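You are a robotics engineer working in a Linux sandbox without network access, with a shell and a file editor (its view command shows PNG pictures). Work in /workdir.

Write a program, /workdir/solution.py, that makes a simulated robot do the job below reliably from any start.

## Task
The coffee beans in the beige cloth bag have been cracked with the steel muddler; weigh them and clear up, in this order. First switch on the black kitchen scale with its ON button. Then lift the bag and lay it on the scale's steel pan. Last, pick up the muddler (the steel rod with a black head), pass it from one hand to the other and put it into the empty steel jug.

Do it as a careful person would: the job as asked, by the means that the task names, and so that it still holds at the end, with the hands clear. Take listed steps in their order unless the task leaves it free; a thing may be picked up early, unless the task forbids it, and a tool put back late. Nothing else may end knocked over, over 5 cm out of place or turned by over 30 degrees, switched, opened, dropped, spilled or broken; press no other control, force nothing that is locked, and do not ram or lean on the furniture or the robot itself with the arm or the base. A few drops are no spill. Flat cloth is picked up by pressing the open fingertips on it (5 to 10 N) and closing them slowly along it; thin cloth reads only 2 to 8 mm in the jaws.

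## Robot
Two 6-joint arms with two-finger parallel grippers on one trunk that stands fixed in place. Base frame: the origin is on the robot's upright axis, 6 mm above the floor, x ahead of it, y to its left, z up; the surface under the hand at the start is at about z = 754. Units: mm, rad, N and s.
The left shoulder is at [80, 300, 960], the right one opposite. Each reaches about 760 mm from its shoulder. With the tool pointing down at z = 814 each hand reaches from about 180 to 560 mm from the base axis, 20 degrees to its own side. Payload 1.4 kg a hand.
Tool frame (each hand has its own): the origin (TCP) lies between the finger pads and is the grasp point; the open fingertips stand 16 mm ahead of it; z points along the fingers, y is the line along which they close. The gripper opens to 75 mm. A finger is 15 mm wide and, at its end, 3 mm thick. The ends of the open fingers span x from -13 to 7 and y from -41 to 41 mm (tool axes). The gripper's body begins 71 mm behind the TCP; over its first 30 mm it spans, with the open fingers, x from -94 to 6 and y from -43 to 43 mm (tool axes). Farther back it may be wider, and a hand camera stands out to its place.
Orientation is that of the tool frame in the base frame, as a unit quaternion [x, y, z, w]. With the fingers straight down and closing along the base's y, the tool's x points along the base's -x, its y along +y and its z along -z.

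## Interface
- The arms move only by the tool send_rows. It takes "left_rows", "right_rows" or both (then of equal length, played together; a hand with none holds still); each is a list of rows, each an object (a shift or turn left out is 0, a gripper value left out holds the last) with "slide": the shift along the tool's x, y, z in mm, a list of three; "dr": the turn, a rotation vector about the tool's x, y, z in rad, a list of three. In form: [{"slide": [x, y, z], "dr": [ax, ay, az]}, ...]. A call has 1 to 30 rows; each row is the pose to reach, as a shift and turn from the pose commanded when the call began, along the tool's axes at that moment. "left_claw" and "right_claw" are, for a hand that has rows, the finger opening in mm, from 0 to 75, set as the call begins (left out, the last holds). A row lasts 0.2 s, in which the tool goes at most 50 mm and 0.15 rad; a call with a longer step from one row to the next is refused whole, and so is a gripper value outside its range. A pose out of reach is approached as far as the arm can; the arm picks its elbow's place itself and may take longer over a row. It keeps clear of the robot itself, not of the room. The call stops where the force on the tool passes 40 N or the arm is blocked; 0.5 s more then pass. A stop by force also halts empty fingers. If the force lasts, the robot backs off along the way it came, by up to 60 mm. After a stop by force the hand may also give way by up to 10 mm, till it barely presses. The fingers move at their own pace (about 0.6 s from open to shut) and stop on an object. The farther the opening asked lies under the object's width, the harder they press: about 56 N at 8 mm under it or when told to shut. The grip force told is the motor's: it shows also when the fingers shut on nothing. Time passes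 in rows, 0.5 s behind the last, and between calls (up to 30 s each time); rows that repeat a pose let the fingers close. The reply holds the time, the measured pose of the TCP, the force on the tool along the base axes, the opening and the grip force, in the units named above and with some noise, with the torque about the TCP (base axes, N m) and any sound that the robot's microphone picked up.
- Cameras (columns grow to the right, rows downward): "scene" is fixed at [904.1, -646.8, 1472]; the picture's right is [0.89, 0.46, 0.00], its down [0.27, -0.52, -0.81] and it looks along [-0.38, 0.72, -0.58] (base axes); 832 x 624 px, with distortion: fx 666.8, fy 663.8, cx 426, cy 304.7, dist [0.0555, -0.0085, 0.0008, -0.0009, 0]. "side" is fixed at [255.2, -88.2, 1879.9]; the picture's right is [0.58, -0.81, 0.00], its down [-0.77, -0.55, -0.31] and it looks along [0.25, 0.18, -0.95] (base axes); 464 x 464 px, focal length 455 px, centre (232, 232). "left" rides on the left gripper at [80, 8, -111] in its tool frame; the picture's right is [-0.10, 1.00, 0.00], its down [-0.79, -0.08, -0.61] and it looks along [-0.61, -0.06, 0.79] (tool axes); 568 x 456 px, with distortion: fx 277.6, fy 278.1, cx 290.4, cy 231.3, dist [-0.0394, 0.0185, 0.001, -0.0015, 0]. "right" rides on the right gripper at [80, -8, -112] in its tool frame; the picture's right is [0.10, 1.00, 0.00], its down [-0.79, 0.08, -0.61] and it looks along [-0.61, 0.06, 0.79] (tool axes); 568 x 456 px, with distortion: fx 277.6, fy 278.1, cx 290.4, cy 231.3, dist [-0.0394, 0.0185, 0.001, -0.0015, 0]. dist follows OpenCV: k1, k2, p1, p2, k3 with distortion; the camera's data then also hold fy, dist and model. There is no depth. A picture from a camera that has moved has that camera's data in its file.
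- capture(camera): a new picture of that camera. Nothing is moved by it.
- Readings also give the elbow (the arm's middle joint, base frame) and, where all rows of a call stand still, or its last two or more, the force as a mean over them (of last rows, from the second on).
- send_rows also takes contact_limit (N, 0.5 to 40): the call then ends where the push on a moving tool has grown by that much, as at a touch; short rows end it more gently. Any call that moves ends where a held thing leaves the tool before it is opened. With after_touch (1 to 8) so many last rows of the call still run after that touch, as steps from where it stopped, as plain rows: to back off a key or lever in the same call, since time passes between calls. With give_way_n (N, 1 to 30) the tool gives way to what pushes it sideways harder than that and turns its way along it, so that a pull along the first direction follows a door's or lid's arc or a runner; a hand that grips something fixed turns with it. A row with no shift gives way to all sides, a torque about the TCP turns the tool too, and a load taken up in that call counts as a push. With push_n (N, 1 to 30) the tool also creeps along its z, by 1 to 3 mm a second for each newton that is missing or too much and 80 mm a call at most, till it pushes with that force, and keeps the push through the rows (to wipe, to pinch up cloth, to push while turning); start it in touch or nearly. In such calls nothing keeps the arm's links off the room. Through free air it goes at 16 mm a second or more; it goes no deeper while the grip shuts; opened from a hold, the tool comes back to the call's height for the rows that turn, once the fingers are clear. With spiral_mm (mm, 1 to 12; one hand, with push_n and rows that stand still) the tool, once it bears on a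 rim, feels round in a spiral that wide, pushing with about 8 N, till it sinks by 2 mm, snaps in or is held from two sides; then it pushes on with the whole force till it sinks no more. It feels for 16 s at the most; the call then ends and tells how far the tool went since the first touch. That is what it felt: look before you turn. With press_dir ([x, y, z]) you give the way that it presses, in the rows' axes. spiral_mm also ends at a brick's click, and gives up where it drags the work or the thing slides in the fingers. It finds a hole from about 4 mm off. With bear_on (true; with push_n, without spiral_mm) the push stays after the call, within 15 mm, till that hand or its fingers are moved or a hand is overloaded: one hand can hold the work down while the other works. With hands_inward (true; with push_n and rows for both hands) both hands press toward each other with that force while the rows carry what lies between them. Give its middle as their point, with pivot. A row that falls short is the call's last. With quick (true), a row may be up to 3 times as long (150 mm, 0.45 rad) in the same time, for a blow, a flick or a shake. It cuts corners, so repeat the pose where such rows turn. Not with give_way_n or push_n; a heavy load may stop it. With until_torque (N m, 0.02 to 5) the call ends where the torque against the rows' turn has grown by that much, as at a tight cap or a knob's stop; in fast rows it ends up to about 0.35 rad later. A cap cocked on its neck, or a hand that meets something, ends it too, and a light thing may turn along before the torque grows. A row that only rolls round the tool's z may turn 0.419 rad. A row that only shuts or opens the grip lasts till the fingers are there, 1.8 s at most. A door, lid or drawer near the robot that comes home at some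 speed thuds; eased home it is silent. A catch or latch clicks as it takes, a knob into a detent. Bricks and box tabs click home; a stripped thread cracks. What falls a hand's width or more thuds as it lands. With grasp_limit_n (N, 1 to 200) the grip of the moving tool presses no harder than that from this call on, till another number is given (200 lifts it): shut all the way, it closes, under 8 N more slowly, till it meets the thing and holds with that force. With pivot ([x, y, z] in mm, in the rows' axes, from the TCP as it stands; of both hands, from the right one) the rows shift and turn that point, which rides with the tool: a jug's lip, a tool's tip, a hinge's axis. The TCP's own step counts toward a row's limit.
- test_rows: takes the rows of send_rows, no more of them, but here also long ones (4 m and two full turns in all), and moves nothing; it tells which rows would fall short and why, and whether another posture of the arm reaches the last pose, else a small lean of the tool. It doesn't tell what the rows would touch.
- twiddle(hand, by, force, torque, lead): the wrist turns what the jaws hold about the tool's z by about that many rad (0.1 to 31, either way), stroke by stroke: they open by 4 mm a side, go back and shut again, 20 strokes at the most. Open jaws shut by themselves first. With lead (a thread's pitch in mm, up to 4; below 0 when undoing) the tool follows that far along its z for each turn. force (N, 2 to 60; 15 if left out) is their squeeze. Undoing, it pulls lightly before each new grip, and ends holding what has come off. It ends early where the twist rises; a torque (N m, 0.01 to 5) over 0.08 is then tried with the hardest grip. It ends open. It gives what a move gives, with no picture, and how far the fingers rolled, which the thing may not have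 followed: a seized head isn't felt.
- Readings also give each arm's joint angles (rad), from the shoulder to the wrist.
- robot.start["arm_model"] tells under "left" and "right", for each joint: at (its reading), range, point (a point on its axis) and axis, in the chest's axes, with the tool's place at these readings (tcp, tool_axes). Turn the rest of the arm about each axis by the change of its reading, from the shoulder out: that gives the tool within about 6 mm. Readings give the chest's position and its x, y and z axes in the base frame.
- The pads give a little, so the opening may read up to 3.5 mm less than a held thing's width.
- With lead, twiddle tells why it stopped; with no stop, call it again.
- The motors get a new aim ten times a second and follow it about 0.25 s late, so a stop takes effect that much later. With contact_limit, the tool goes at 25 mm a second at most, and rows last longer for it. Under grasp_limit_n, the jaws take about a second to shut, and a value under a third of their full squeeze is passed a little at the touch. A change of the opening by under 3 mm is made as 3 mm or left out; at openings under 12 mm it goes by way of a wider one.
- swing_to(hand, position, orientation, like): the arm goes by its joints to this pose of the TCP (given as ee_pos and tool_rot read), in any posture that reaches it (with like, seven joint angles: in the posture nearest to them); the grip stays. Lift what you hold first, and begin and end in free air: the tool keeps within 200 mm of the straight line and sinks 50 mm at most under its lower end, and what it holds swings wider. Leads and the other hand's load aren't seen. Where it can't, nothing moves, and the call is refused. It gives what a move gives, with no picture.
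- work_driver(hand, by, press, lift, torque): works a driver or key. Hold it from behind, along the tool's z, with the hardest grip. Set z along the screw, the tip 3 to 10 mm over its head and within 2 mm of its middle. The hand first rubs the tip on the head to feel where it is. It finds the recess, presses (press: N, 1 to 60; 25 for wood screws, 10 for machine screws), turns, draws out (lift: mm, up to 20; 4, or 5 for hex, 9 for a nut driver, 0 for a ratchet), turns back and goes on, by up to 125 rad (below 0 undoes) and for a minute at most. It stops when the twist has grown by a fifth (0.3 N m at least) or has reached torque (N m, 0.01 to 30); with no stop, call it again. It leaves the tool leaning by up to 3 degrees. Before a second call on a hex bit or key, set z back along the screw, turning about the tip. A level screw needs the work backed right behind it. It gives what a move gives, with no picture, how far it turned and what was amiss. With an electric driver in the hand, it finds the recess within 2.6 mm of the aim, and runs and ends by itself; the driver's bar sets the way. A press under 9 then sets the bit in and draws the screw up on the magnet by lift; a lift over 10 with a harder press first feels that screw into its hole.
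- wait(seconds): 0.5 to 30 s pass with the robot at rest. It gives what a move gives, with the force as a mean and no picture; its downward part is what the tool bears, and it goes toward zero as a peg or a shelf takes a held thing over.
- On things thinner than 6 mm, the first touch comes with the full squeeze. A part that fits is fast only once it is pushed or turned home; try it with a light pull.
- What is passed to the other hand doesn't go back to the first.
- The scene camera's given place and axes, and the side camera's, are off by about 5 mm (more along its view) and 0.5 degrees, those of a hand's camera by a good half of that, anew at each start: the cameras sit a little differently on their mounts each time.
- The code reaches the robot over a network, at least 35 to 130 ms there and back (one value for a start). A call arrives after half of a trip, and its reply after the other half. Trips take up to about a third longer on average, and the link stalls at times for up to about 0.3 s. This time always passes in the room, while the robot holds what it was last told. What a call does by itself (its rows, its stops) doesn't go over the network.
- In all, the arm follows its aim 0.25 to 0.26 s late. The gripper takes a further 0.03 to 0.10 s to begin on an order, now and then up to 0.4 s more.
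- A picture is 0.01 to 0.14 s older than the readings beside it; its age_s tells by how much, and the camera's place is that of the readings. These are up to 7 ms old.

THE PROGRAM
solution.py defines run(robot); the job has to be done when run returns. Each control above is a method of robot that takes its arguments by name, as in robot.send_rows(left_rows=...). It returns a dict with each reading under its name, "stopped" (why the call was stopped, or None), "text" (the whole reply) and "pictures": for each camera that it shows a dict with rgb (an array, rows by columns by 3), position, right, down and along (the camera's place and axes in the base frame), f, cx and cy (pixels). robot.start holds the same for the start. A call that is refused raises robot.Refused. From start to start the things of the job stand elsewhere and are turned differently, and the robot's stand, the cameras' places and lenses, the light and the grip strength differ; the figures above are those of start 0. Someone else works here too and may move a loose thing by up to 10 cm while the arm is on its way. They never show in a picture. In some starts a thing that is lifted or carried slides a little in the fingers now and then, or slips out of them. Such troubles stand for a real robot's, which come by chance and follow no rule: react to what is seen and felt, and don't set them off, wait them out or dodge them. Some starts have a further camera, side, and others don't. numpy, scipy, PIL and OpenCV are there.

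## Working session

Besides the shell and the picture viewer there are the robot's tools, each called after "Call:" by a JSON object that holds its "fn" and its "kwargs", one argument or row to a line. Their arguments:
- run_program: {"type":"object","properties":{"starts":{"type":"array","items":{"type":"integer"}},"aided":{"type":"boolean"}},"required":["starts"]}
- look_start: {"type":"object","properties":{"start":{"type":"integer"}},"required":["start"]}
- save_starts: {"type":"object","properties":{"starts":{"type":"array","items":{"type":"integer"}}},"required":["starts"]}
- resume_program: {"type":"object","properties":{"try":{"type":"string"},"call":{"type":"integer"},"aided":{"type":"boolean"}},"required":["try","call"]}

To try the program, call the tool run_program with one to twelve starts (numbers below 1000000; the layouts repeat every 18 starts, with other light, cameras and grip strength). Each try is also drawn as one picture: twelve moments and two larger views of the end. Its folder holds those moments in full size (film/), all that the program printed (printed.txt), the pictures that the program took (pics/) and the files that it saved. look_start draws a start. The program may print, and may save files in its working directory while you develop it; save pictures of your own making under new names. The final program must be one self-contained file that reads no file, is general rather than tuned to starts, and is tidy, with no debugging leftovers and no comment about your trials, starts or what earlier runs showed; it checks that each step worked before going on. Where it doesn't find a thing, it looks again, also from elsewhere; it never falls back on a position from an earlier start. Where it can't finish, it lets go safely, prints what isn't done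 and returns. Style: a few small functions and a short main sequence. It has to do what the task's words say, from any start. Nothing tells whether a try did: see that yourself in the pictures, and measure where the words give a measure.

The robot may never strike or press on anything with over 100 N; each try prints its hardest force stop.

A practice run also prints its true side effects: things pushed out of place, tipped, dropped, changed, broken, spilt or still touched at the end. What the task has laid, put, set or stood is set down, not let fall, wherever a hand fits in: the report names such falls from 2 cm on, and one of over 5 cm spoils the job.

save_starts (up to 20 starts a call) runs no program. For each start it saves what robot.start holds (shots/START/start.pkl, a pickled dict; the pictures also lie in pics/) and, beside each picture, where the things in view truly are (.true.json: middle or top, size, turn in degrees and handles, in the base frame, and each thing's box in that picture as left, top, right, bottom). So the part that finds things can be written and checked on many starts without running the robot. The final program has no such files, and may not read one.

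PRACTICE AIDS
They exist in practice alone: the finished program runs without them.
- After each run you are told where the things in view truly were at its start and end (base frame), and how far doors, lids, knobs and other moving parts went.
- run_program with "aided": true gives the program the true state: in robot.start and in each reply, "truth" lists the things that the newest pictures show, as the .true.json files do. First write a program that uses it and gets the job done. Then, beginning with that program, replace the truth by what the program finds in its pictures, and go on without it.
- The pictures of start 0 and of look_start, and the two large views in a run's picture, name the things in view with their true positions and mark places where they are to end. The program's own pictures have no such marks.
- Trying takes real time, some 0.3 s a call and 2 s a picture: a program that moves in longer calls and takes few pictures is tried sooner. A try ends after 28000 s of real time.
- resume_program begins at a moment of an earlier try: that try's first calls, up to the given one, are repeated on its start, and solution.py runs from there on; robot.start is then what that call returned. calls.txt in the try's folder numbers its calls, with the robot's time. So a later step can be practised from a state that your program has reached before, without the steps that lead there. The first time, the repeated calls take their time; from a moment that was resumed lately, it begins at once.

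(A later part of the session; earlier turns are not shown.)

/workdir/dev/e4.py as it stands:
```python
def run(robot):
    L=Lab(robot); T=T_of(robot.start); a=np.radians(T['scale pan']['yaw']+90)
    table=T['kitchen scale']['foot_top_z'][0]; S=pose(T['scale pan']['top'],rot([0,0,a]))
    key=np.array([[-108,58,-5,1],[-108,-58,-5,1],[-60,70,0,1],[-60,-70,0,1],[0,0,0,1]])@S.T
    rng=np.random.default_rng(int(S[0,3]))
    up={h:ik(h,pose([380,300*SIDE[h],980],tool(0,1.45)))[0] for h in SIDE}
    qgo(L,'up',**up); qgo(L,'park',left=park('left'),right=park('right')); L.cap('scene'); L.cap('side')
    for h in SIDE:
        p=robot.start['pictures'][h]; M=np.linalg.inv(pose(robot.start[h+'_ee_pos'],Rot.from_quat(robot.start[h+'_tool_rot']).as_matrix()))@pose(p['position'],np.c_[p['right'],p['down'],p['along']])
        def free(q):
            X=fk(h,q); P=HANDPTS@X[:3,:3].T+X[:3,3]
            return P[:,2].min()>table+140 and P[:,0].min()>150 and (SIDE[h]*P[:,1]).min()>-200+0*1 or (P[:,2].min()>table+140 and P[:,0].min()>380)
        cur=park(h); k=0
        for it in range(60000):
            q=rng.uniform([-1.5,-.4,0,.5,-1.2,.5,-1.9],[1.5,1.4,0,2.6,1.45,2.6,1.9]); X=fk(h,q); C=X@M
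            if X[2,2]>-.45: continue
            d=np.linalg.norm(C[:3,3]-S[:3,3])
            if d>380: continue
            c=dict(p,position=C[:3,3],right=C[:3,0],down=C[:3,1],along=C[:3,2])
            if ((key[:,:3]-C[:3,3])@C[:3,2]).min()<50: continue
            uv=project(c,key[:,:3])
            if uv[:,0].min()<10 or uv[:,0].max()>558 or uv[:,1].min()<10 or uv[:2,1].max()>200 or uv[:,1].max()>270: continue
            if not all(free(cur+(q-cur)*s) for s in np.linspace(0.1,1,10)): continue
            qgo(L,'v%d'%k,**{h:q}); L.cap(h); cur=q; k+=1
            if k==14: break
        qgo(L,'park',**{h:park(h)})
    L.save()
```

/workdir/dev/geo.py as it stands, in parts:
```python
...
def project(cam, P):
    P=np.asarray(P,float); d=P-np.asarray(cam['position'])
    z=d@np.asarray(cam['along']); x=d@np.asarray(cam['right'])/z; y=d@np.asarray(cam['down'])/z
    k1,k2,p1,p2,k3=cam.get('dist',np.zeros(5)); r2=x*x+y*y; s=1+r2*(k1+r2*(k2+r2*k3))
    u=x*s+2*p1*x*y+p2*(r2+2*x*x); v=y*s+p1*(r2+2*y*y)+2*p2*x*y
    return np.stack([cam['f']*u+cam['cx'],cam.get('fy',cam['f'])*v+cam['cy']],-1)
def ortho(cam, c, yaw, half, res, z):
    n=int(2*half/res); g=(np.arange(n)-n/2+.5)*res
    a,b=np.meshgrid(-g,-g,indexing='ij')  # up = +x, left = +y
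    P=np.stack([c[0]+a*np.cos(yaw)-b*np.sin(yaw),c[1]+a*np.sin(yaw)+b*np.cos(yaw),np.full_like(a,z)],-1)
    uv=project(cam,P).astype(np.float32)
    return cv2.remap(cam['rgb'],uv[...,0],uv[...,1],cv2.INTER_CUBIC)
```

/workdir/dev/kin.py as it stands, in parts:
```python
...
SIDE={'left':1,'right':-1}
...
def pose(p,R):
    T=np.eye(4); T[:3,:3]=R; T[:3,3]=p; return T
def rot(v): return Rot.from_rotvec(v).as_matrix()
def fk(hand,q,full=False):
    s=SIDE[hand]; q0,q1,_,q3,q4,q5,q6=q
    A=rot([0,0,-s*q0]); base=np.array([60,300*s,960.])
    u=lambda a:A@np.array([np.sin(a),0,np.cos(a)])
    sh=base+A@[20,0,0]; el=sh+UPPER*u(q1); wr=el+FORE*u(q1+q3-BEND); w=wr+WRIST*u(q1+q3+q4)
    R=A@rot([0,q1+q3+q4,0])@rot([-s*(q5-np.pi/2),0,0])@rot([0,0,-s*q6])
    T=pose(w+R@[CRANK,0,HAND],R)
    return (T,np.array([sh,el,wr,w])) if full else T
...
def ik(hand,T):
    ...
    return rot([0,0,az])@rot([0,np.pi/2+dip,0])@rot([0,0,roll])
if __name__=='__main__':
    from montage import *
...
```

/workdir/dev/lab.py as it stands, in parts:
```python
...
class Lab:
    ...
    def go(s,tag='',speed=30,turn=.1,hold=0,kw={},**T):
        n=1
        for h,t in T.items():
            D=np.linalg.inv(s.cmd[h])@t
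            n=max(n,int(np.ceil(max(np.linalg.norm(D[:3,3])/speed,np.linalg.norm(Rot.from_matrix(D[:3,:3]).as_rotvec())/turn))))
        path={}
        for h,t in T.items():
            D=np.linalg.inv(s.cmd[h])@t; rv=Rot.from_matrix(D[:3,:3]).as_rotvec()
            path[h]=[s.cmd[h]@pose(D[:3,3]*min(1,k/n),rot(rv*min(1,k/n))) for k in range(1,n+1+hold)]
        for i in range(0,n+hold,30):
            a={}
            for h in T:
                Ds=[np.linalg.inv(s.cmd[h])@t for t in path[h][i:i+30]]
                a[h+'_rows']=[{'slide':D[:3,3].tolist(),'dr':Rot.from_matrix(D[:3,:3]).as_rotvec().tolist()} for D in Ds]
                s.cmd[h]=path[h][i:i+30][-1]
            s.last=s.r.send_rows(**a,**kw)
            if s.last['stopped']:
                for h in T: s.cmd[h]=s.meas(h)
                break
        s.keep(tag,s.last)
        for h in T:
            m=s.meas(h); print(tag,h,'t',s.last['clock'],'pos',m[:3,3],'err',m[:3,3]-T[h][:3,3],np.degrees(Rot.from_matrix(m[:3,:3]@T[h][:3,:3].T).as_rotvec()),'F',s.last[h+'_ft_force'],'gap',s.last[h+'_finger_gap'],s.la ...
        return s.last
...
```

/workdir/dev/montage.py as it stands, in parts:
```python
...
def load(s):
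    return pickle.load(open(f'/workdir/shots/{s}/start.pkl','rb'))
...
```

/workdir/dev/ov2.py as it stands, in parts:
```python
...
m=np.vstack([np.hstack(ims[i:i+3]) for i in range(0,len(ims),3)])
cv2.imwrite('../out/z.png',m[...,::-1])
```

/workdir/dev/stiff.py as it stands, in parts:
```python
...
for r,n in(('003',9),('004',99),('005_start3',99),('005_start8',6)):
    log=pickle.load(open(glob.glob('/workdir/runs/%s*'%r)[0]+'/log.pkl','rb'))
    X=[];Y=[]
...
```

Call:
{"fn": "run_program", "kwargs": {
  "starts": [4,15,8],
  "aided": true
}}

```text
start 4: the program ran to its end; ended at 103 s after 62 calls; force stops 0; side effects: none; picture: runs/006_start4/film.png
truly, at the start (base frame, mm): power button middle [320.0, 23.0, 779.0], slid to -0.0 (shut 0.0, open 1.0); cloth bag middle [812.0, 178.0, 793.0]; scale pan top [423.0, -36.0, 786.0], turned -96.0 degrees; steel muddler middle [491.0, -285.0, 775.0], turned -96.0 degrees; steel milk jug middle [363.0, 161.0, 817.0], turned -87.0 degrees; tare button middle [310.0, -72.0, 779.0], slid to -0.0 (shut 0.0, open 1.0); kitchen scale middle [393.0, -33.0, 774.0], turned -96.0 degrees; grey plastic tub middle [564.0, -567.0, 823.0], turned -96.0 degrees; drawstring middle [746.0, 253.0, 770.0]; long steel spoon middle [671.0, -565.0, 830.0], turned -96.0 degrees; blue-handled spoon middle [695.0, -530.0, 850.0], turned 84.0 degrees; dish rack middle [598.0, -636.0, 835.0], turned -96.0 degrees; green plastic spoon middle [724.0, -530.0, 839.0], turned 84.0 degrees; steel drain tray middle [598.0, -650.0, 770.0], turned -96.0 degrees; clear plastic cup middle [784.0, -147.0, 812.0], turned -76.0 degrees
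truly, at the end (base frame, mm): power button middle [320.0, 23.0, 779.0], slid to -0.0 (shut 0.0, open 1.0); cloth bag middle [812.0, 178.0, 793.0]; scale pan top [423.0, -36.0, 786.0], turned -96.0 degrees; steel muddler middle [491.0, -285.0, 775.0], turned -96.0 degrees; steel milk jug middle [363.0, 161.0, 817.0], turned -87.0 degrees; tare button middle [310.0, -72.0, 779.0], slid to -0.0 (shut 0.0, open 1.0); tall glass middle [204.0, -757.0, 837.0], turned -96.0 degrees; grey plastic tub middle [564.0, -567.0, 823.0], turned -96.0 degrees
truly, parts that move: power button slides from 0 (shut) to 1 (open) mm: -0 at the start, -0 to -0 on the way, -0 at the end; tare button slides from 0 (shut) to 1 (open) mm: -0 at the start, -0 to -0 on the way, -0 at the end
 2.97 10.3   0.   -1.57  9.74 10.81  3.43] pos [523.3, 131.5, 952.9]  
v2 left dq [-3.35 15.38  0.   -6.7  -1.65  8.35 -3.32] pos [291.9, 53.1, 940.9]  
v3 left dq [ -0.62  -2.73   0.    -1.93  -0.29  -5.55 -18.32] pos [375.5, 137.3, 952.0]  
v4 left dq [ -0.39  21.4    0.   -10.22   9.67  -9.14   5.46] pos [293.6, 5.5, 986.6]  
v5 left dq [  6.4   19.47   0.   -13.13   5.77  -5.48  -1.53] pos [309.8, 27.8, 956.9]  
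v6 left dq [  3.6    0.87   0.   -13.59   6.05  11.17  -7.11] pos [337.0, -5.7, 1021.3]  
v7 left dq [ 1.14 -2.71  0.   -2.63  6.15  0.11  9.09] pos [403.0, 8.1, 991.9]  
v8 left dq [  9.67 -12.02   0.     5.13  -2.81  10.25  -2.03] pos [434.0, 121.9, 947.0]  
v9 left dq [  0.67  14.48   0.    13.79   1.38 -11.37   5.87] pos [343.2, -55.2, 970.2]  
v10 left dq [ 5.81 12.83  0.   -2.56  4.42  7.09 -0.93] pos [360.0, -33.0, 975.3]  
v11 left dq [  1.06 -11.52   0.    -1.93  -2.52  13.85   6.28] pos [375.5, 63.9, 974.0]  
v12 left dq [ 2.23 -7.92  0.   -4.78  1.31 -2.53 -1.29] pos [394.6, 163.1, 933.8]  
v13 left dq [-3.05  5.77  0.   -3.56  7.96 -1.83  6.78] pos [299.2, 49.6, 958.8]  
park left dq [ 15.    3.    0.   16.  -11.    2.2  10. ] pos [242.8, 396.6, 991.3]  
v0 right dq [  4.09 -14.24   0.    25.11  -3.41  -4.85   4.41] pos [283.9, 83.3, 924.2]  
v1 right dq [ 1.33  8.99  0.   -3.82 -0.78 12.47  7.94] pos [324.8, -86.7, 963.1]  
v2 right dq [  6.35 -11.89   0.    -4.03   7.37  12.08  -2.06] pos [424.4, -147.6, 974.3]  
v3 right dq [-1.61 11.9   0.   -9.97  9.39 -6.18  5.33] pos [343.6, -93.3, 945.2]  
v4 right dq [  3.66 -11.12   0.     7.93 -11.61  15.18  -1.21] pos [402.7, -157.8, 961.7]  
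v5 right dq [ 3.2  12.75  0.   -3.68  9.91 -2.54  8.32] pos [378.7, -77.8, 1040.3]  
v6 right dq [ 8.35 -3.7   0.   -1.42 -1.11  9.11 -1.02] pos [301.2, -52.4, 973.3]  
v7 right dq [-1.83 -2.85  0.    0.36 -3.96 -7.39 -2.98] pos [340.9, -29.6, 995.5]  
v8 right dq [ 5.35  4.91  0.   -4.57  7.04 11.51 -4.23] pos [259.6, -118.0, 927.6]  
v9 right dq [-0.58 -5.35  0.   11.64 -7.61  9.09 -2.7 ] pos [360.8, -149.7, 929.1]  
v10 right dq [-2.48  8.36  0.    8.36  0.34 -7.8   8.04] pos [415.7, -115.0, 1005.8]  
v11 right dq [-1.27  8.04  0.   -3.98  4.36 -4.09 -4.15] pos [262.4, -140.5, 935.9]  
v12 right dq [ -1.86  -6.22   0.     8.01  12.18   7.63 -13.99] pos [448.2, -111.4, 950.5]  
v13 right dq [-5.39 15.23  0.    3.83 -1.92 -6.35  0.71] pos [349.1, -62.5, 979.4]  
park right dq [ 11.    0.    0.  -14.    4.   -4.8  10. ] pos [245.5, -397.3, 999.9]

start 15: the program ran to its end; ended at 109 s after 64 calls; force stops 0; side effects: none; picture: runs/006_start15/film.png
truly, at the start (base frame, mm): power button middle [340.0, -122.0, 775.0], slid to -0.0 (shut 0.0, open 1.0); cloth bag middle [829.0, -285.0, 789.0]; scale pan top [388.0, -230.0, 782.0], turned -132.0 degrees; steel muddler middle [297.0, -471.0, 771.0], turned -132.0 degrees; steel milk jug middle [541.0, 16.0, 813.0], turned -172.0 degrees; kitchen scale middle [366.0, -210.0, 770.0], turned -132.0 degrees; tare button middle [276.0, -193.0, 775.0], slid to -0.0 (shut 0.0, open 1.0); clear plastic cup middle [615.0, -531.0, 807.0], turned -112.0 degrees; filter plate middle [611.0, -652.0, 880.0], turned -132.0 degrees; coffee drip filter middle [611.0, -652.0, 923.0], turned -132.0 degrees; measuring jug middle [602.0, -635.0, 817.0], turned 118.0 degrees; filter lid middle [611.0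, -652.0, 980.0], turned -132.0 degrees; round wooden board middle [808.0, -337.0, 771.0], turned -132.0 degrees
truly, at the end (base frame, mm): power button middle [340.0, -122.0, 775.0], slid to -0.0 (shut 0.0, open 1.0); cloth bag middle [829.0, -285.0, 789.0]; scale pan top [388.0, -230.0, 782.0], turned -132.0 degrees; steel muddler middle [297.0, -471.0, 771.0], turned -132.0 degrees; steel milk jug middle [541.0, 16.0, 813.0], turned -172.0 degrees; tare button middle [276.0, -193.0, 775.0], slid to -0.0 (shut 0.0, open 1.0); kitchen scale middle [366.0, -210.0, 770.0], turned -132.0 degrees; grey plastic tub middle [191.0, -742.0, 819.0], turned -132.0 degrees; blue-handled spoon middle [319.0, -789.0, 846.0], turned 48.0 degrees; long steel spoon middle [279.0, -803.0, 826.0], turned -132.0 degrees; clear plastic cup middle [615.0, -531.0, 807.0], turned -112.0 degrees; filter lid middle [611.0, -652.0, 980.0], turned -132.0 degrees
truly, parts that move: power button slides from 0 (shut) to 1 (open) mm: -0 at the start, -0 to -0 on the way, -0 at the end; tare button slides from 0 (shut) to 1 (open) mm: -0 at the start, -0 to -0 on the way, -0 at the end
.   -4.92 -4.61 -5.81] pos [315.4, -83.2, 980.3]  
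v2 left dq [-3.61 12.53  0.   -6.81  6.85 -5.51  7.35] pos [305.9, -77.6, 954.3]  
v3 left dq [ -1.76 -10.99   0.     7.17   1.59  -9.63  -1.79] pos [297.0, -88.9, 971.8]  
v4 left dq [ 5.52  7.4   0.   -4.76  0.79 13.11  8.73] pos [244.9, -97.7, 973.0]  
v5 left dq [ -2.22 -14.94   0.    14.67   5.75  -4.89  -6.92] pos [321.5, -118.5, 923.7]  
v6 left dq [  4.53 -11.27   0.     1.81  -2.99   7.06   5.39] pos [429.3, -115.5, 945.0]  
v7 left dq [-0.99  9.98  0.   -8.61 10.39  7.03  6.49] pos [324.9, -56.7, 943.2]  
v8 left dq [  3.91 -23.73   0.    28.13 -19.83   8.63  -6.69] pos [430.0, -145.0, 1001.3]  
v9 left dq [  2.6    1.06   0.   -25.31  12.17  -5.69  -7.39] pos [406.3, -75.9, 943.6]  
v10 left dq [-2.84 14.23  0.   -7.56 10.62  6.81  6.9 ] pos [369.2, -133.8, 920.5]  
v11 left dq [ 1.79 12.9   0.    5.84 -5.15  2.22  5.7 ] pos [317.5, -39.5, 969.4]  
v12 left dq [  0.84 -11.8    0.    25.35  -9.87   1.25  -3.74] pos [435.0, -103.4, 954.2]  
v13 left dq [ 3.92 13.2   0.   -0.64 -1.69  9.28 10.04] pos [403.2, -82.5, 978.9]  
park left dq [ 1.   7.   0.  -3.   1.  -4.8 -5. ] pos [243.0, 398.9, 996.0]  
v0 right dq [-4.93 -2.34  0.   -8.32  3.92 -0.11 -8.84] pos [285.2, -132.1, 966.3]  
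v1 right dq [-0.69 -4.22  0.    6.4  -5.58  5.12  0.13] pos [239.2, -346.2, 928.6]  
v2 right dq [ 0.78 -7.89  0.    5.73  0.04 -8.98  4.93] pos [358.6, -99.8, 963.6]  
v3 right dq [-0.88 15.17  0.   -8.73 -1.13  7.39 -9.57] pos [353.5, -367.4, 937.1]  
v4 right dq [ -2.86   8.24   0.     3.75   1.03 -13.75   5.45] pos [329.2, -170.6, 1018.7]  
v5 right dq [  1.67   6.91   0.   -10.55   8.28  -4.31   7.73] pos [278.4, -125.8, 947.8]  
v6 right dq [-0.44 -5.35  0.    6.83 -3.42  8.73 -9.77] pos [380.2, -278.3, 1024.5]  
v7 right dq [-4.59  5.09  0.   -5.63  4.97 -8.02  2.41] pos [245.4, -156.8, 942.3]  
v8 right dq [  2.57   4.79   0.   -10.05  10.8    5.03   3.4 ] pos [332.4, -245.3, 968.8]  
v9 right dq [  0.95  -4.75   0.   -11.5   15.04   3.99 -10.36] pos [321.1, -268.8, 927.2]  
v10 right dq [  0.83  -6.37   0.     9.35  -2.72  -9.85 -12.54] pos [306.2, -268.2, 937.7]  
v11 right dq [ -2.39 -15.45   0.    17.09  -7.59 -11.31  -6.12] pos [346.0, -41.5, 938.8]  
v12 right dq [ 3.08  7.18  0.   -7.51  0.23  8.76  7.73] pos [284.2, -124.4, 926.6]  
v13 right dq [ 2.49 -8.41  0.   10.78 -8.28  9.24  1.79] pos [370.5, -407.1, 970.0]  
park right dq [ -4.    7.    0.   -7.    4.   -6.8 -10. ] pos [242.4, -400.0, 996.8]

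start 8: the program ran to its end; ended at 53 s after 35 calls; force stops 0; side effects: none; picture: runs/006_start8/film.png
truly, at the start (base frame, mm): power button middle [188.0, 334.0, 782.0], slid to -0.0 (shut 0.0, open 1.0); cloth bag middle [408.0, 799.0, 795.0]; scale pan top [301.0, 368.0, 789.0], turned -49.0 degrees; steel muddler middle [530.0, 250.0, 777.0], turned -49.0 degrees; steel milk jug middle [78.0, 577.0, 820.0], turned -143.0 degrees; kitchen scale middle [278.0, 349.0, 777.0], turned -49.0 degrees; tare button middle [251.0, 261.0, 782.0], slid to -0.0 (shut 0.0, open 1.0); tall glass middle [681.0, -282.0, 840.0], turned -49.0 degrees; clear plastic cup middle [627.0, 559.0, 814.0], turned -29.0 degrees; filter plate middle [747.0, 540.0, 887.0], turned -49.0 degrees; measuring jug middle [729.0, 533.0, 824.0], turned -159.0 degrees; coffee drip filter middle [747.0, 540.0, 930.0], turned -49.0 degrees; filter lid middle [747.0, 540.0, 987.0], turned -49.0 degrees; grey plastic tub middle [786.0, 112.0, 826.0], turned -49.0 degrees
truly, at the end (base frame, mm): power button middle [188.0, 334.0, 782.0], slid to -0.0 (shut 0.0, open 1.0); cloth bag middle [408.0, 799.0, 795.0]; scale pan top [301.0, 368.0, 789.0], turned -49.0 degrees; steel muddler middle [530.0, 250.0, 777.0], turned -49.0 degrees; steel milk jug middle [78.0, 577.0, 820.0], turned -143.0 degrees; kitchen scale middle [278.0, 349.0, 777.0], turned -49.0 degrees; tare button middle [251.0, 261.0, 782.0], slid to -0.0 (shut 0.0, open 1.0)
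truly, parts that move: power button slides from 0 (shut) to 1 (open) mm: -0 at the start, -0 to -0 on the way, -0 at the end; tare button slides from 0 (shut) to 1 (open) mm: -0 at the start, -0 to -0 on the way, -0 at the end
up left dq [-3.   10.04  0.   10.71 -6.56  0.2  -3.  ] pos [378.8, 301.4, 974.7]  
up right dq [-2.   13.04  0.    1.71  0.44  3.2  -2.  ] pos [379.1, -301.2, 975.5]  
park left dq [  6.    9.    0.  -12.    3.    5.2   9. ] pos [244.4, 400.1, 997.8]  
park right dq [ -1.   10.    0.  -12.    3.    3.2   0. ] pos [243.5, -401.0, 997.3]  
v0 left dq [-4.32 -6.93  0.    9.79  0.76  4.37 -8.04] pos [383.3, 366.8, 959.7]  
v1 left dq [ 5.79  1.1   0.   -5.97 -6.91  6.06 13.57] pos [260.7, 375.8, 1016.6]  
v2 left dq [-3.62  4.67  0.   -5.08  0.14 -3.38  8.24] pos [254.3, 324.7, 993.7]  
v3 left dq [ -4.94 -12.82   0.    12.31   4.13   7.74  -7.46] pos [272.1, 246.3, 949.1]  
v4 left dq [-0.28  4.89  0.   12.33 -6.23 -7.32 -7.05] pos [327.2, 411.7, 984.7]  
v5 left dq [-2.76  1.23  0.   -4.11 -0.09  8.46  6.59] pos [244.5, 306.0, 991.4]  
v6 left dq [ -4.49  -8.3    0.    11.97   7.08   5.63 -10.48] pos [410.4, 348.1, 984.0]  
v7 left dq [-10.66   8.95   0.    -5.37  -9.42 -11.09   1.06] pos [226.9, 328.9, 978.3]  
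v8 left dq [  1.89 -11.92   0.    13.93   1.61   3.17  -6.02] pos [321.0, 363.9, 1000.6]  
v9 left dq [-4.31  3.37  0.   -2.05  1.38 -7.42  7.34] pos [305.3, 235.9, 924.0]  
v10 left dq [-1.44 -6.16  0.   11.14 -8.04 -3.59 -1.44] pos [245.7, 260.4, 984.0]  
v11 left dq [  0.84 -16.77   0.    20.51  -5.77  -4.14   4.72] pos [398.6, 338.4, 972.0]  
v12 left dq [ 3.81  3.37  0.   -1.25 -2.48 -6.12 -0.73] pos [330.2, 368.1, 1033.7]  
v13 left dq [ 2.74  4.57  0.   -4.97  0.74  4.67 -6.44] pos [231.6, 353.0, 945.7]  
park left dq [-4.   7.   0.   9.   4.  -1.8  9. ] pos [239.8, 398.5, 992.6]  
park right dq [ -1.   10.    0.  -12.    3.    3.2   0. ] pos [243.5, -401.0, 997.3]
```

```bash
cd /workdir/dev; cat > scalefit.py <<'E'
import pickle,glob,numpy as np,cv2
from scipy.optimize import least_squares
from scipy.ndimage import map_coordinates
from kin import *; from geo import *
np.set_printoptions(precision=2,suppress=True,linewidth=170)
def rounded(cx,cy,a,b,r,z,n):
    """outline points and outward normals of a rounded rectangle"""
    P=[];N=[]
    for k,(sx,sy) in enumerate(((1,1),(-1,1),(-1,-1),(1,-1))):
        if r>0:
            for t in (np.arange(4)+.5)/4*np.pi/2+k*np.pi/2:
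                u=np.array([np.cos(t),np.sin(t),0]); P.append([cx+sx*(a-r),cy+sy*(b-r),z]+r*u); N.append(u)
        u=np.round([np.cos(k*np.pi/2),np.sin(k*np.pi/2),0]); v=np.array([-u[1],u[0],0])
        if a>r:
          for s in (np.arange(n)+.5)/n*2-1:
            P.append([cx,cy,z]+u*[a,b,0]+s*v*[a-r,b-r,0]); N.append(u)
    return np.array(P),np.array(N)
G0=np.array([74.,73,27,-108,11,24,-6,-108,48,9,-5])
def model(g):
    parts=[rounded(0,0,g[0],g[1],g[2],0,8),rounded(g[3],0,g[4],g[5],0,g[6],5),rounded(g[7],g[8],g[9],g[9],g[9],g[10],0),rounded(g[7],-g[8],g[9],g[9],g[9],g[10],0)]
    return [np.vstack(x) for x in zip(*parts)]
def xf(T,P): return P@T[:3,:3].T+T[:3,3]
def delta(x): return pose(x[:3],rot(x[3:]))
def edges(cam,gray,T,P,N,reach):
    uv=project(cam,xf(T,P)); t=project(cam,xf(T,P+np.cross(N,[0,0,1])))-uv; o=project(cam,xf(T,P+N))-uv
    n=np.c_[t[:,1],-t[:,0]]; n/=np.linalg.norm(n,axis=1)[:,None]; n*=np.sign((n*o).sum(1))[:,None]
    s=np.arange(-reach,reach+.01,.25)
    X=uv[:,None]+s[None,:,None]*n[:,None]
    f=lambda X: map_coordinates(gray,[X[...,1],X[...,0]],order=1,cval=np.nan)
    g=f(X-.7*n[:,None])-f(X+.7*n[:,None]); g=np.nan_to_num(g)
    k=g.argmax(1); ok=(g.max(1)>12)&(k>0)&(k<len(s)-1)
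    return X[np.arange(len(k)),k],n,ok
def fit(cam,T,g=G0,reaches=(25,12,6,3,2)):
    P,N=model(g); gray=cv2.GaussianBlur(cam['rgb'].astype(np.float32).mean(2),(0,0),.7)
    for reach in reaches:
        obs,n,ok=edges(cam,gray,T,P,N,reach)
        r=least_squares(lambda x:np.r_[((project(cam,xf(T@delta(x),P))-obs)*n).sum(1)[ok],x[3:]*reach*3,x[:3]*reach*.003],np.zeros(6),loss='cauchy',f_scale=reach/6,x_scale=[1,1,1,.01,.01,.01])
        T=T@delta(r.x)
    res=((project(cam,xf(T,P))-obs)*n).sum(1); ok&=np.abs(res)<1
    return T,obs,n,ok,res
def campose(p): return pose(p['position'],np.c_[p['right'],p['down'],p['along']])
def views(run):
    log=pickle.load(open(run+'/log.pkl','rb')); T={t['name']:t for t in log[0][1]['truth']}
    d=np.array(T['cloth bag']['centre'])-T['steel muddler']['centre']
    a=np.arctan2(d[1],d[0])-np.arctan2(254+240,394-125)
    S=pose(T['scale pan']['top'],rot([0,0,a])); last=log[0][1]; out=[]
    for tag,d,cmd in log[1:]:
        if 'clock' in d: last=d
        for h in SIDE:
            if h in d['pictures']: out.append((h,d['pictures'][h],last))
    return S,out
def coarse(cam,S):
    # best image shift by a turn of the camera
    P,N=model(G0); gray=cv2.GaussianBlur(cam['rgb'].astype(np.float32).mean(2),(0,0),2)
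    a=project(cam,xf(S,P-3*N)); b=project(cam,xf(S,P+3*N)); best=(-1e9,)
    sh=np.mgrid[-50:51:2,-50:51:2].reshape(2,-1).T
    f=lambda X: map_coordinates(gray,[X[...,1],X[...,0]],order=1,mode='nearest')
    sc=np.clip(f(a+sh[:,None])-f(b+sh[:,None]),-40,40).sum(1); s=sh[sc.argmax()]
    C=campose(cam); z=(S[:3,3]-C[:3,3])@C[:3,2]-40
    return pose(C[:3,:2]@s*z/cam['f'],np.eye(3))@S
if __name__=='__main__':
    data=[]
    for run in sorted(glob.glob('/workdir/runs/006*')):
        S,V=views(run)
        for h,p,r in V:
            T,obs,n,ok,res=fit(p,coarse(p,S),reaches=(10,6,3,2)); data.append([p,T,obs,n,ok])
        print(run,[int(d[4].sum()) for d in data[-len(V):]])
    good=[d for d in data if d[4].sum()>60]; g=G0.copy(); free=[0,1,2,3,4,5,6,7,9,10]
    from scipy.sparse import lil_matrix
    for it in range(2):
        def R(x):
            gg=g.copy(); gg[free]=x[:10]; P,_=model(gg)
            return np.concatenate([((project(p,xf(T@delta(x[10+6*i:16+6*i]),P))-obs)*n).sum(1)[ok] for i,(p,T,obs,n,ok) in enumerate(good)])
        sp=lil_matrix((sum(d[4].sum() for d in good),10+6*len(good))); k=0
        for i,d in enumerate(good): sp[k:k+d[4].sum(),:10]=1; sp[k:k+d[4].sum(),10+6*i:16+6*i]=1; k+=d[4].sum()
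        r=least_squares(R,np.r_[g[free],np.zeros(6*len(good))],jac_sparsity=sp,loss='soft_l1',f_scale=.3,x_scale='jac',max_nfev=30); g[free]=r.x[:10]; print(g,np.std(r.fun))
        for d in good: d[1],d[2],d[3],d[4],_=fit(d[0],d[1],g,(3,2))
    ims=[]
    for p,T,obs,n,ok in sorted(good,key=lambda d:-d[4].sum())[:3]:
        C=np.linalg.inv(T)@campose(p); c=dict(p,position=C[:3,3],right=C[:3,0],down=C[:3,1],along=C[:3,2])
        im=ortho(c,[-30,0],0,120,.4,-5)
        ims.append(im)
    cv2.imwrite('../out/z.png',np.hstack(ims)[...,::-1])
E
time python3 scalefit.py
```

```text
/workdir/runs/006_start15 [87, 100, 98, 84, 94, 87, 88, 100, 98, 96, 95, 95, 100, 100, 84, 90, 80, 100, 94, 76, 95, 95, 75, 90, 88, 86, 80, 97]
/workdir/runs/006_start4 [100, 98, 74, 100, 95, 96, 94, 98, 100, 92, 90, 96, 99, 93, 83, 87, 92, 82, 95, 85, 85, 89, 96, 93, 98, 82, 91, 87]
/workdir/runs/006_start8 [87, 97, 91, 72, 94, 92, 79, 93, 89, 78, 85, 80, 93, 89]
[  74.83   72.8    26.56 -108.2    10.65   23.67   -5.86 -108.24   48.      8.65   -4.73] 0.20522357193037294
[  74.87   72.76   26.45 -108.21   10.63   23.64   -5.83 -108.21   48.      8.58   -4.7 ] 0.21657313124130875
real	0m6.403s
user	0m6.166s
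sys	0m0.325s
```

View /workdir/out/z.png

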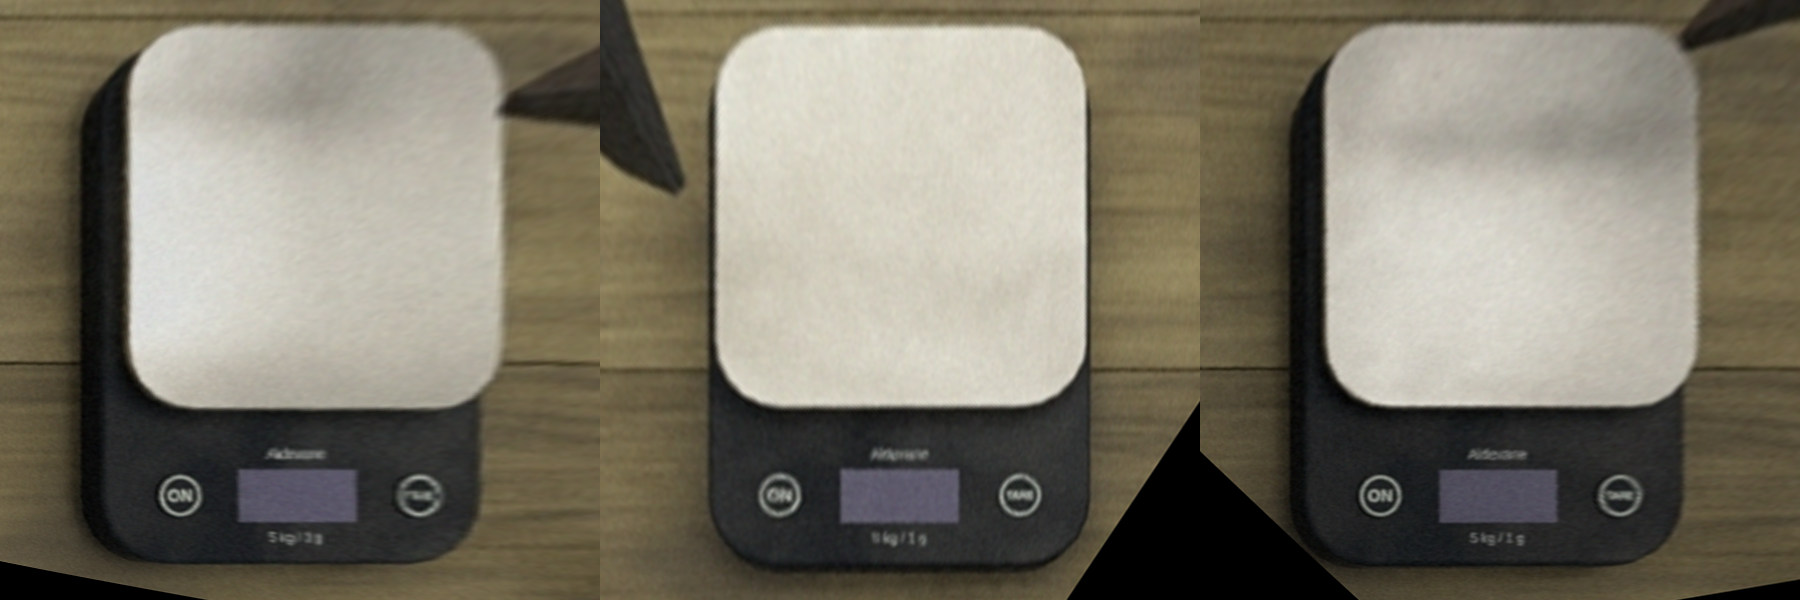

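```bash
cd /workdir/dev; cat > ident.py <<'E'
from scalefit import *
import sys
G=np.array([74.9,72.8,26.5,-108.2,10.6,23.6,-6,-108.2,48,8.6,-4.8]); J6=[0,1,3,4,5,6]
def toolpose(r,h): return pose(r[h+'_ee_pos'],Rot.from_quat(r[h+'_tool_rot']).as_matrix())
def torques(h,q):
    X,(sh,el,wr,w)=fk(h,q,True); s=SIDE[h]; A=rot([0,0,-s*q[0]]); n=A[:,1]
    com=X[:3,3]+X[:3,:3]@[-35,0,-120]
    M=[(1.4,(sh+el)/2),(1.0,(el+wr)/2),(0.4,(wr+w)/2),(0.9,com)]
    ax=[(sh,n,0),(el,n,1),(wr,n,2),(w,-s*A@rot([0,q[1]+q[3]+q[4],0])[:,0],3),(w,-s*X[:3,2],3)]
    return np.array([0]+[sum(m*np.cross(c-p,[0,0,-9.81])@a for m,c in M[k:])/1000 for p,a,k in ax])
def collect(pat):
    D=[]
    for run in sorted(glob.glob('/workdir/runs/'+pat)):
        S,V=views(run)
        for h,p,r in V:
            T,obs,n,ok,res=fit(p,coarse(p,S),G,(10,6,3,2))
            if ok.sum()<65: continue
            X=toolpose(r,h); Xt=S@np.linalg.inv(T)@X; q=ik(h,X)[0]
            D.append(dict(run=run[-11:],h=h,q=q,dq=(ik(h,Xt)[0]-q)[J6],tau=torques(h,q),X=X,Xt=Xt,p={k:v for k,v in p.items() if k!='rgb'},S=S,obs=obs,n=n,ok=ok))
    return D
if __name__=='__main__':
    D=collect(sys.argv[1]); pickle.dump(D,open('../out/D.pkl','wb'))
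    import itertools
    for k,g in itertools.groupby(D,lambda d:(d['run'],d['h'])):
        g=list(g); dq=np.array([d['dq'] for d in g])*1000; tau=np.array([d['tau'] for d in g])
        print(k,len(g),'dq mean',dq.mean(0).round(),'sd',dq.std(0).round(),'dpos',np.mean([d['Xt'][:3,3]-d['X'][:3,3] for d in g],0),np.std([d['Xt'][:3,3]-d['X'][:3,3] for d in g],0))
        print('     slope',np.array([np.polyfit(tau[:,i],dq[:,i],1)[0] for i in range(1,6)]),'corr',np.array([np.corrcoef(tau[:,i],dq[:,i])[0,1] for i in range(1,6)]),'tau',tau.mean(0))
    g=[d for d in D if d['run'].endswith('t4') and d['h']=='left']
    for d in g: print(d['q'][J6],(d['dq']*1000).round(),d['tau'][1:])
E
python3 ident.py '006*'
```

```text
('006_start15', 'left') 14 dq mean [-29.  43. -52.  74. -14.  -4.] sd [ 8. 35. 68. 45.  8.  9.] dpos [  4.98  12.82 -10.37] [3.59 1.84 2.68]
     slope [   8.97   51.4    12.96   40.36 -164.97] corr [ 0.39  0.16  0.07  0.6  -0.46] tau [0.   9.23 4.8  0.47 0.03 0.02]
('006_start15', 'right') 14 dq mean [  3. -39.  44. -41. -15.  17.] sd [18. 11. 14. 10.  4. 22.] dpos [-4.3   1.51 -0.6 ] [3.72 4.37 3.62]
     slope [  3.79   9.98  18.57 -12.82 240.88] corr [ 0.52  0.23  0.47 -0.52  0.25] tau [0.   5.04 4.38 0.01 0.05 0.  ]
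('/006_start4', 'left') 14 dq mean [-14.  61. -82.  99.  14. -68.] sd [14. 14. 34. 20.  9. 13.] dpos [ 4.94  8.8  -3.95] [3.58 5.78 5.78]
     slope [  3.1   42.21 -32.11   4.51 -97.  ] corr [ 0.33  0.4  -0.46  0.09 -0.24] tau [ 0.    7.89  4.51  0.15  0.11 -0.01]
('/006_start4', 'right') 14 dq mean [ 13. -23.  31. -53.  10.  -9.] sd [ 9. 11. 11. 15.  5. 10.] dpos [-0.34  4.07 -0.86] [1.95 3.39 1.98]
     slope [   0.43  -21.64   49.24  -27.7  -108.16] corr [ 0.06 -0.64  0.76 -0.93 -0.31] tau [ 0.    6.8   4.41  0.09  0.18 -0.01]
('/006_start8', 'left') 14 dq mean [ -8. -50.  39. -34.  11.  30.] sd [21.  6. 12. 14. 11. 23.] dpos [-3.37  1.8   1.47] [1.5  2.29 2.18]
     slope [  -0.99  -21.64   29.29  -53.76 1008.56] corr [-0.26 -0.28  0.28 -0.74  0.6 ] tau [ 0.    4.25  4.34 -0.08  0.06 -0.  ]
[ 0.72  0.68  0.95  1.36  1.58 -0.64] [ -18.   82. -131.  129.   19.  -69.] [ 9.41  4.5   0.12 -0.05  0.01]
[ 0.16  0.6   1.27  0.99  0.75 -1.6 ] [   2.   81. -123.  117.   21.  -50.] [9.17 4.77 0.32 0.24 0.02]
[ 0.43  0.43  1.72  1.07  0.61 -0.3 ] [-15.  64. -80. 106.  23. -75.] [ 7.27  4.06 -0.15  0.32 -0.06]
[0.15 0.57 1.42 1.32 0.87 0.2 ] [   4.   63. -103.  109.   16.  -50.] [ 8.3   4.14 -0.25  0.27 -0.05]
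[ 1.1   0.47  1.27  1.31  1.97 -0.22] [-33.  40. -40.  73.  17. -83.] [ 8.01  4.47  0.03 -0.17  0.03]
[1.02 0.34 1.56 1.03 2.02 0.1 ] [-28.  37. -30.  62.  11. -85.] [ 7.19  4.6   0.17 -0.17  0.03]
[0.62 0.39 1.29 1.15 1.16 0.55] [ -6.  58. -74. 103.  23. -68.] [ 7.65  4.72  0.31  0.19 -0.04]
[ 0.71  0.47  1.2   1.13  1.37 -1.09] [-25.  63. -86. 105.  14. -75.] [8.3  4.78 0.36 0.02 0.02]
[ 0.35  0.64  1.11  1.35  1.14 -0.88] [  -6.   82. -132.  124.   23.  -58.] [ 9.09  4.45  0.01  0.12 -0.02]
[ 1.04  0.67  1.    1.31  1.72 -1.06] [-32.  54. -70.  93.  15. -79.] [ 9.39  4.56  0.16 -0.13  0.02]
[0.76 0.22 1.72 0.71 1.62 1.69] [-20.  51. -49.  79.  -1. -74.] [ 6.67  5.    0.58  0.05 -0.04]
[0.22 0.44 1.75 0.82 0.54 0.98] [  1.  54. -83. 110.  16. -58.] [ 7.54  4.21  0.08  0.38 -0.04]
[0.04 0.69 1.37 1.41 0.93 0.73] [   8.   64. -115.  114.    7.  -43.] [ 8.84  3.92 -0.4   0.27 -0.02]
[ 0.54 -0.16  2.28  0.31  1.17  0.71] [-28.  65. -39.  67.  -6. -80.] [ 3.71  4.96  0.71  0.16 -0.05]
```

```bash
cd /workdir/dev; cat > ident2.py <<'E'
from ident import *
import itertools
D=pickle.load(open('../out/D.pkl','rb'))
for k,g in itertools.groupby(D,lambda d:(d['run'],d['h'])):
    g=list(g); h=k[1]
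    E=[np.linalg.inv(d['X'])@d['Xt'] for d in g]; rv=np.array([Rot.from_matrix(e[:3,:3]).as_rotvec() for e in E])*1000; t=np.array([e[:3,3] for e in E])
    rw=np.array([d['X'][:3,:3]@r for d,r in zip(g,rv)])
    print(k,'tool rot',rv.mean(0).round(),rv.std(0).round(),'world rot',rw.mean(0).round(),rw.std(0).round(),'tool t',t.mean(0),t.std(0))
    P,_=model(G)
    def mk(name):
        def pred(x,d):
            q=d['q'].copy(); q[J6]+=x[:6]
            if 'sag' in name: q[J6]+=x[12:18]*d['tau']
            return fk(h,q)@(delta(x[6:12]) if 'tool' in name else np.eye(4))
        def R(x):
            out=[x[:6]/.1*.3,x[6:9]/30*.3,x[9:12]/.1*.3,x[12:]/.03*.3]
            for d in g:
                T=d['X']@np.linalg.inv(pred(x,d))@d['S']
                out.append(((project(d['p'],xf(T,P))-d['obs'])*d['n']).sum(1)[d['ok']]/5)
            return np.concatenate(out)
        r=least_squares(R,np.zeros(18),x_scale='jac'); x=r.x
        print('   ',name,'px %.2f'%(5*r.fun[18:].std()),'off',(x[:6]*1000).round(),'t',x[6:9].round(1),'r',(x[9:12]*1000).round(),'c',(x[13:]*1000).round(1))
    for n in('off','off tool','off tool sag'): mk(n)
E
python3 ident2.py
```

```text
('006_start15', 'left') tool rot [ 31.  27. -37.] [33. 22. 21.] world rot [44. 50. 20.] [ 7. 10.  5.] tool t [12.85 -0.18  3.75] [6.55 9.15 3.78]
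    off px 1.99 off [-27.  11.   4.  42.  -8.  21.] t [0. 0. 0.] r [0. 0. 0.] c [0. 0. 0. 0. 0.]
    off tool px 1.80 off [-26.   2.  11.  40.  -6.  10.] t [1.8 1.2 2.8] r [ 11.  -4. -11.] c [0. 0. 0. 0. 0.]
    off tool sag px 1.59 off [-23.  44. -48.  63.  -2.   9.] t [2.9 0.5 2.9] r [ 6. -9. -9.] c [ -2.8   5.5   0.3   3.  -24.7]
('006_start15', 'right') tool rot [-12. -14.   6.] [30. 25. 21.] world rot [ 20. -33. -13.] [21. 15.  5.] tool t [ 2.15  5.07 -1.28] [3.56 4.08 2.41]
    off px 2.95 off [-13. -27.  61. -72. -32.   3.] t [0. 0. 0.] r [0. 0. 0.] c [0. 0. 0. 0. 0.]
    off tool px 2.02 off [-11. -12.  52. -72. -27.   5.] t [-0.1  4.1 -7.1] r [ 7. 11.  3.] c [0. 0. 0. 0. 0.]
    off tool sag px 1.25 off [ -9. -67.  65. -46. -26.   7.] t [3.8 3.5 1.7] r [6. 3. 5.] c [  6.2  -6.   36.9  63.9 -37. ]
('/006_start4', 'left') tool rot [-6. 47. 33.] [47. 26. 31.] world rot [ 56.  33. -41.] [33.  7.  7.] tool t [5.08 6.69 1.75] [7.74 6.5  4.62]
    off px 3.41 off [-36.  -3.  22.  36.  -9. -66.] t [0. 0. 0.] r [0. 0. 0.] c [0. 0. 0. 0. 0.]
    off tool px 2.08 off [-38.   4.  -4.  55. -12. -34.] t [-0.3  5.9  1.9] r [ 7. 22. 31.] c [0. 0. 0. 0. 0.]
    off tool sag px 1.50 off [-27. 101.   1.  89.   2. -36.] t [ 1.1  3.2 -3. ] r [-3. 12. 35.] c [ -5.4 -15.2  13.1 -56.7   7.8]
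('/006_start4', 'right') tool rot [ -7. -22. -43.] [21. 13. 14.] world rot [  6. -49.  19.] [ 8. 14.  7.] tool t [-2.87  1.07  2.03] [3.52 2.71 1.83]
    off px 2.82 off [  2.  -5.   6. -29.  -5. -26.] t [0. 0. 0.] r [0. 0. 0.] c [0. 0. 0. 0. 0.]
    off tool px 1.03 off [  1.   1.   7. -27. -11. -14.] t [-2.5  0.7 -1.5] r [  3. -11. -14.] c [0. 0. 0. 0. 0.]
    off tool sag px 0.76 off [ -1. -38.   1. -44. -12. -12.] t [-3.3  1.5  1.5] r [  8.  -8. -13.] c [ 2.1  7.6  2.2 11.9 82.5]
('/006_start8', 'left') tool rot [  5. -22. -33.] [37. 27. 13.] world rot [ 18. -43.  36.] [11. 16.  3.] tool t [-0.67  1.74 -2.37] [2.23 3.19 2.16]
    off px 1.38 off [ 12. -28.  23. -33.  24.  52.] t [0. 0. 0.] r [0. 0. 0.] c [0. 0. 0. 0. 0.]
    off tool px 1.00 off [  9. -14.  35. -52.  20.  22.] t [ 1.9  1.9 -6.3] r [ 11.  -4. -22.] c [0. 0. 0. 0. 0.]
    off tool sag px 0.82 off [  9. -46. 110. -33.  21.  24.] t [1.2 0.9 0.5] r [  6.   5. -24.] c [  1.2 -18.6  38.9  48.3 -46.7]
```

```bash
cd /workdir/dev; cat > ident3.py <<'E'
from ident import *
import itertools
D=pickle.load(open('../out/D.pkl','rb'))
for k,g in itertools.groupby(D,lambda d:(d['run'],d['h'])):
    g=list(g); h=k[1]; print(k)
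    rows=[]
    for d in g:
        A=rot([0,0,-SIDE[h]*d['q'][0]]); rw=Rot.from_matrix(d['Xt'][:3,:3]@d['X'][:3,:3].T).as_rotvec()*1000; dp=d['Xt'][:3,3]-d['X'][:3,3]
        rows.append(np.r_[d['q'][J6],A.T@rw,A.T@dp,rw,dp])
    rows=np.array(rows); print('  arm-frame rot',rows[:,6:9].mean(0).round(),rows[:,6:9].std(0).round(),'dp',rows[:,9:12].mean(0),rows[:,9:12].std(0))
    if k in(('006_start15','right'),('/006_start4','left')):
        for r in rows[np.argsort(rows[:,0])]: print('   ',r[:6],r[6:9].round(),r[9:12].round(1),r[12:15].round())
E
python3 ident3.py
```

```text
('006_start15', 'left')
  arm-frame rot [-12.  66.  20.] [ 4. 11.  5.] dp [ -7.41  11.74 -10.37] [2.45 2.58 2.68]
('006_start15', 'right')
  arm-frame rot [ 17. -42. -13.] [5. 4. 5.] dp [-1.36  3.57 -0.6 ] [3.35 5.27 3.62]
    [-0.66  0.3   1.89  1.31  1.    1.76] [ 26. -51. -19.] [ 6.6 -4.8  0.3] [-11. -56. -19.]
    [-0.6   0.21  1.71  1.32  0.78 -1.84] [ 17. -44. -15.] [ 0.2 -6.7 -0.7] [-10. -46. -15.]
    [-0.57  0.09  2.07  1.26  1.24  0.1 ] [ 13. -46. -16.] [ 1.5 -1.  -1.3] [-14. -46. -16.]
    [-0.31  0.2   1.6   1.36  1.01  1.01] [ 19. -48.  -8.] [-1.7  1.3  4.9] [  3. -51.  -8.]
    [-0.15 -0.06  2.1   0.96  1.16  0.06] [ 16. -42.  -8.] [-3.3  2.2  1.7] [  9. -44.  -8.]
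    [-0.06 -0.25  2.29  0.71  1.12 -0.7 ] [ 14. -37.  -4.] [-3.9  0.6  1.9] [ 12. -38.  -4.]
    [ 0.12 -0.25  2.11  0.95  1.19 -1.37] [ 11. -43.  -9.] [-5.   0.3  1.2] [ 16. -41.  -9.]
    [ 0.45 -0.29  2.19  0.84  1.49  1.22] [ 21. -42.  -3.] [-0.5  7.   5. ] [ 37. -28.  -3.]
    [0.49 0.2  1.84 1.17 1.51 1.09] [ 17. -39. -13.] [ 1.4  8.6 -1.1] [ 33. -27. -13.]
    [0.67 0.32 1.6  1.13 1.68 1.77] [ 25. -44. -12.] [2.6 7.1 1.5] [ 47. -19. -12.]
    [ 0.74  0.15  1.59  1.32  2.08 -0.16] [ 16. -41. -17.] [-5.   8.6 -5.4] [ 40. -19. -17.]
    [ 0.83 -0.02  2.01  1.11  1.8  -0.05] [ 19. -33. -18.] [-2.6 10.4 -3.6] [ 38.  -8. -18.]
    [ 0.88  0.51  1.39  1.36  2.04 -0.78] [  6. -44. -19.] [-4.8  7.6 -6.8] [ 38. -23. -19.]
    [ 1.05  0.12  1.97  1.04  2.09 -0.55] [ 13. -40. -17.] [-4.5  8.9 -6. ] [ 41.  -9. -17.]
('/006_start4', 'left')
  arm-frame rot [ 23.  63. -41.] [11. 27.  7.] dp [-2.51  9.19 -3.95] [4.6  6.02 5.78]
    [0.04 0.69 1.37 1.41 0.93 0.73] [ -5.  37. -43.] [ 2.4 -0.7  6.4] [ -4.  37. -43.]
    [0.15 0.57 1.42 1.32 0.87 0.2 ] [  8.  37. -45.] [1.1 2.3 3.3] [ 14.  35. -45.]
    [ 0.16  0.6   1.27  0.99  0.75 -1.6 ] [ 29.  38. -30.] [ 3.9  2.1 -7.4] [ 35.  33. -30.]
    [0.22 0.44 1.75 0.82 0.54 0.98] [ 18.  30. -30.] [ 2.8  1.2 -2.3] [ 24.  25. -30.]
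    [ 0.35  0.64  1.11  1.35  1.14 -0.88] [ 23.  51. -47.] [ 0.1  7.6 -0.9] [ 39.  40. -47.]
    [ 0.43  0.43  1.72  1.07  0.61 -0.3 ] [ 18.  28. -31.] [ 3.   9.2 -3.5] [ 28.  18. -31.]
    [ 0.54 -0.16  2.28  0.31  1.17  0.71] [ 40.  62. -33.] [ -1.8  11.  -15.6] [ 66.  33. -33.]
    [0.62 0.39 1.29 1.15 1.16 0.55] [ 39.  60. -47.] [-5.8  8.2 -7.5] [ 67.  26. -47.]
    [ 0.71  0.47  1.2   1.13  1.37 -1.09] [ 34.  68. -41.] [-3.3 15.2 -6.2] [ 70.  29. -41.]
    [ 0.72  0.68  0.95  1.36  1.58 -0.64] [ 26.  82. -48.] [-4.7 13.5 -0.9] [ 73.  45. -48.]
    [0.76 0.22 1.72 0.71 1.62 1.69] [ 31.  85. -47.] [ -6.8   8.3 -14.2] [ 81.  41. -47.]
    [1.02 0.34 1.56 1.03 2.02 0.1 ] [ 23. 107. -45.] [-9.8 15.1 -2.4] [103.  37. -45.]
    [ 1.04  0.67  1.    1.31  1.72 -1.06] [ 24.  90. -44.] [-7.  18.1 -4.2] [ 89.  25. -44.]
    [ 1.1   0.47  1.27  1.31  1.97 -0.22] [ 19. 107. -43.] [-9.2 17.7  0. ] [104.  32. -43.]
('/006_start4', 'right')
  arm-frame rot [-10. -48.  19.] [ 5. 16.  7.] dp [ 1.91  3.3  -0.86] [2.76 3.12 1.98]
('/006_start8', 'left')
  arm-frame rot [ 11. -46.  36.] [11. 12.  3.] dp [-1.72  2.61  1.47] [1.53 3.16 2.18]
```

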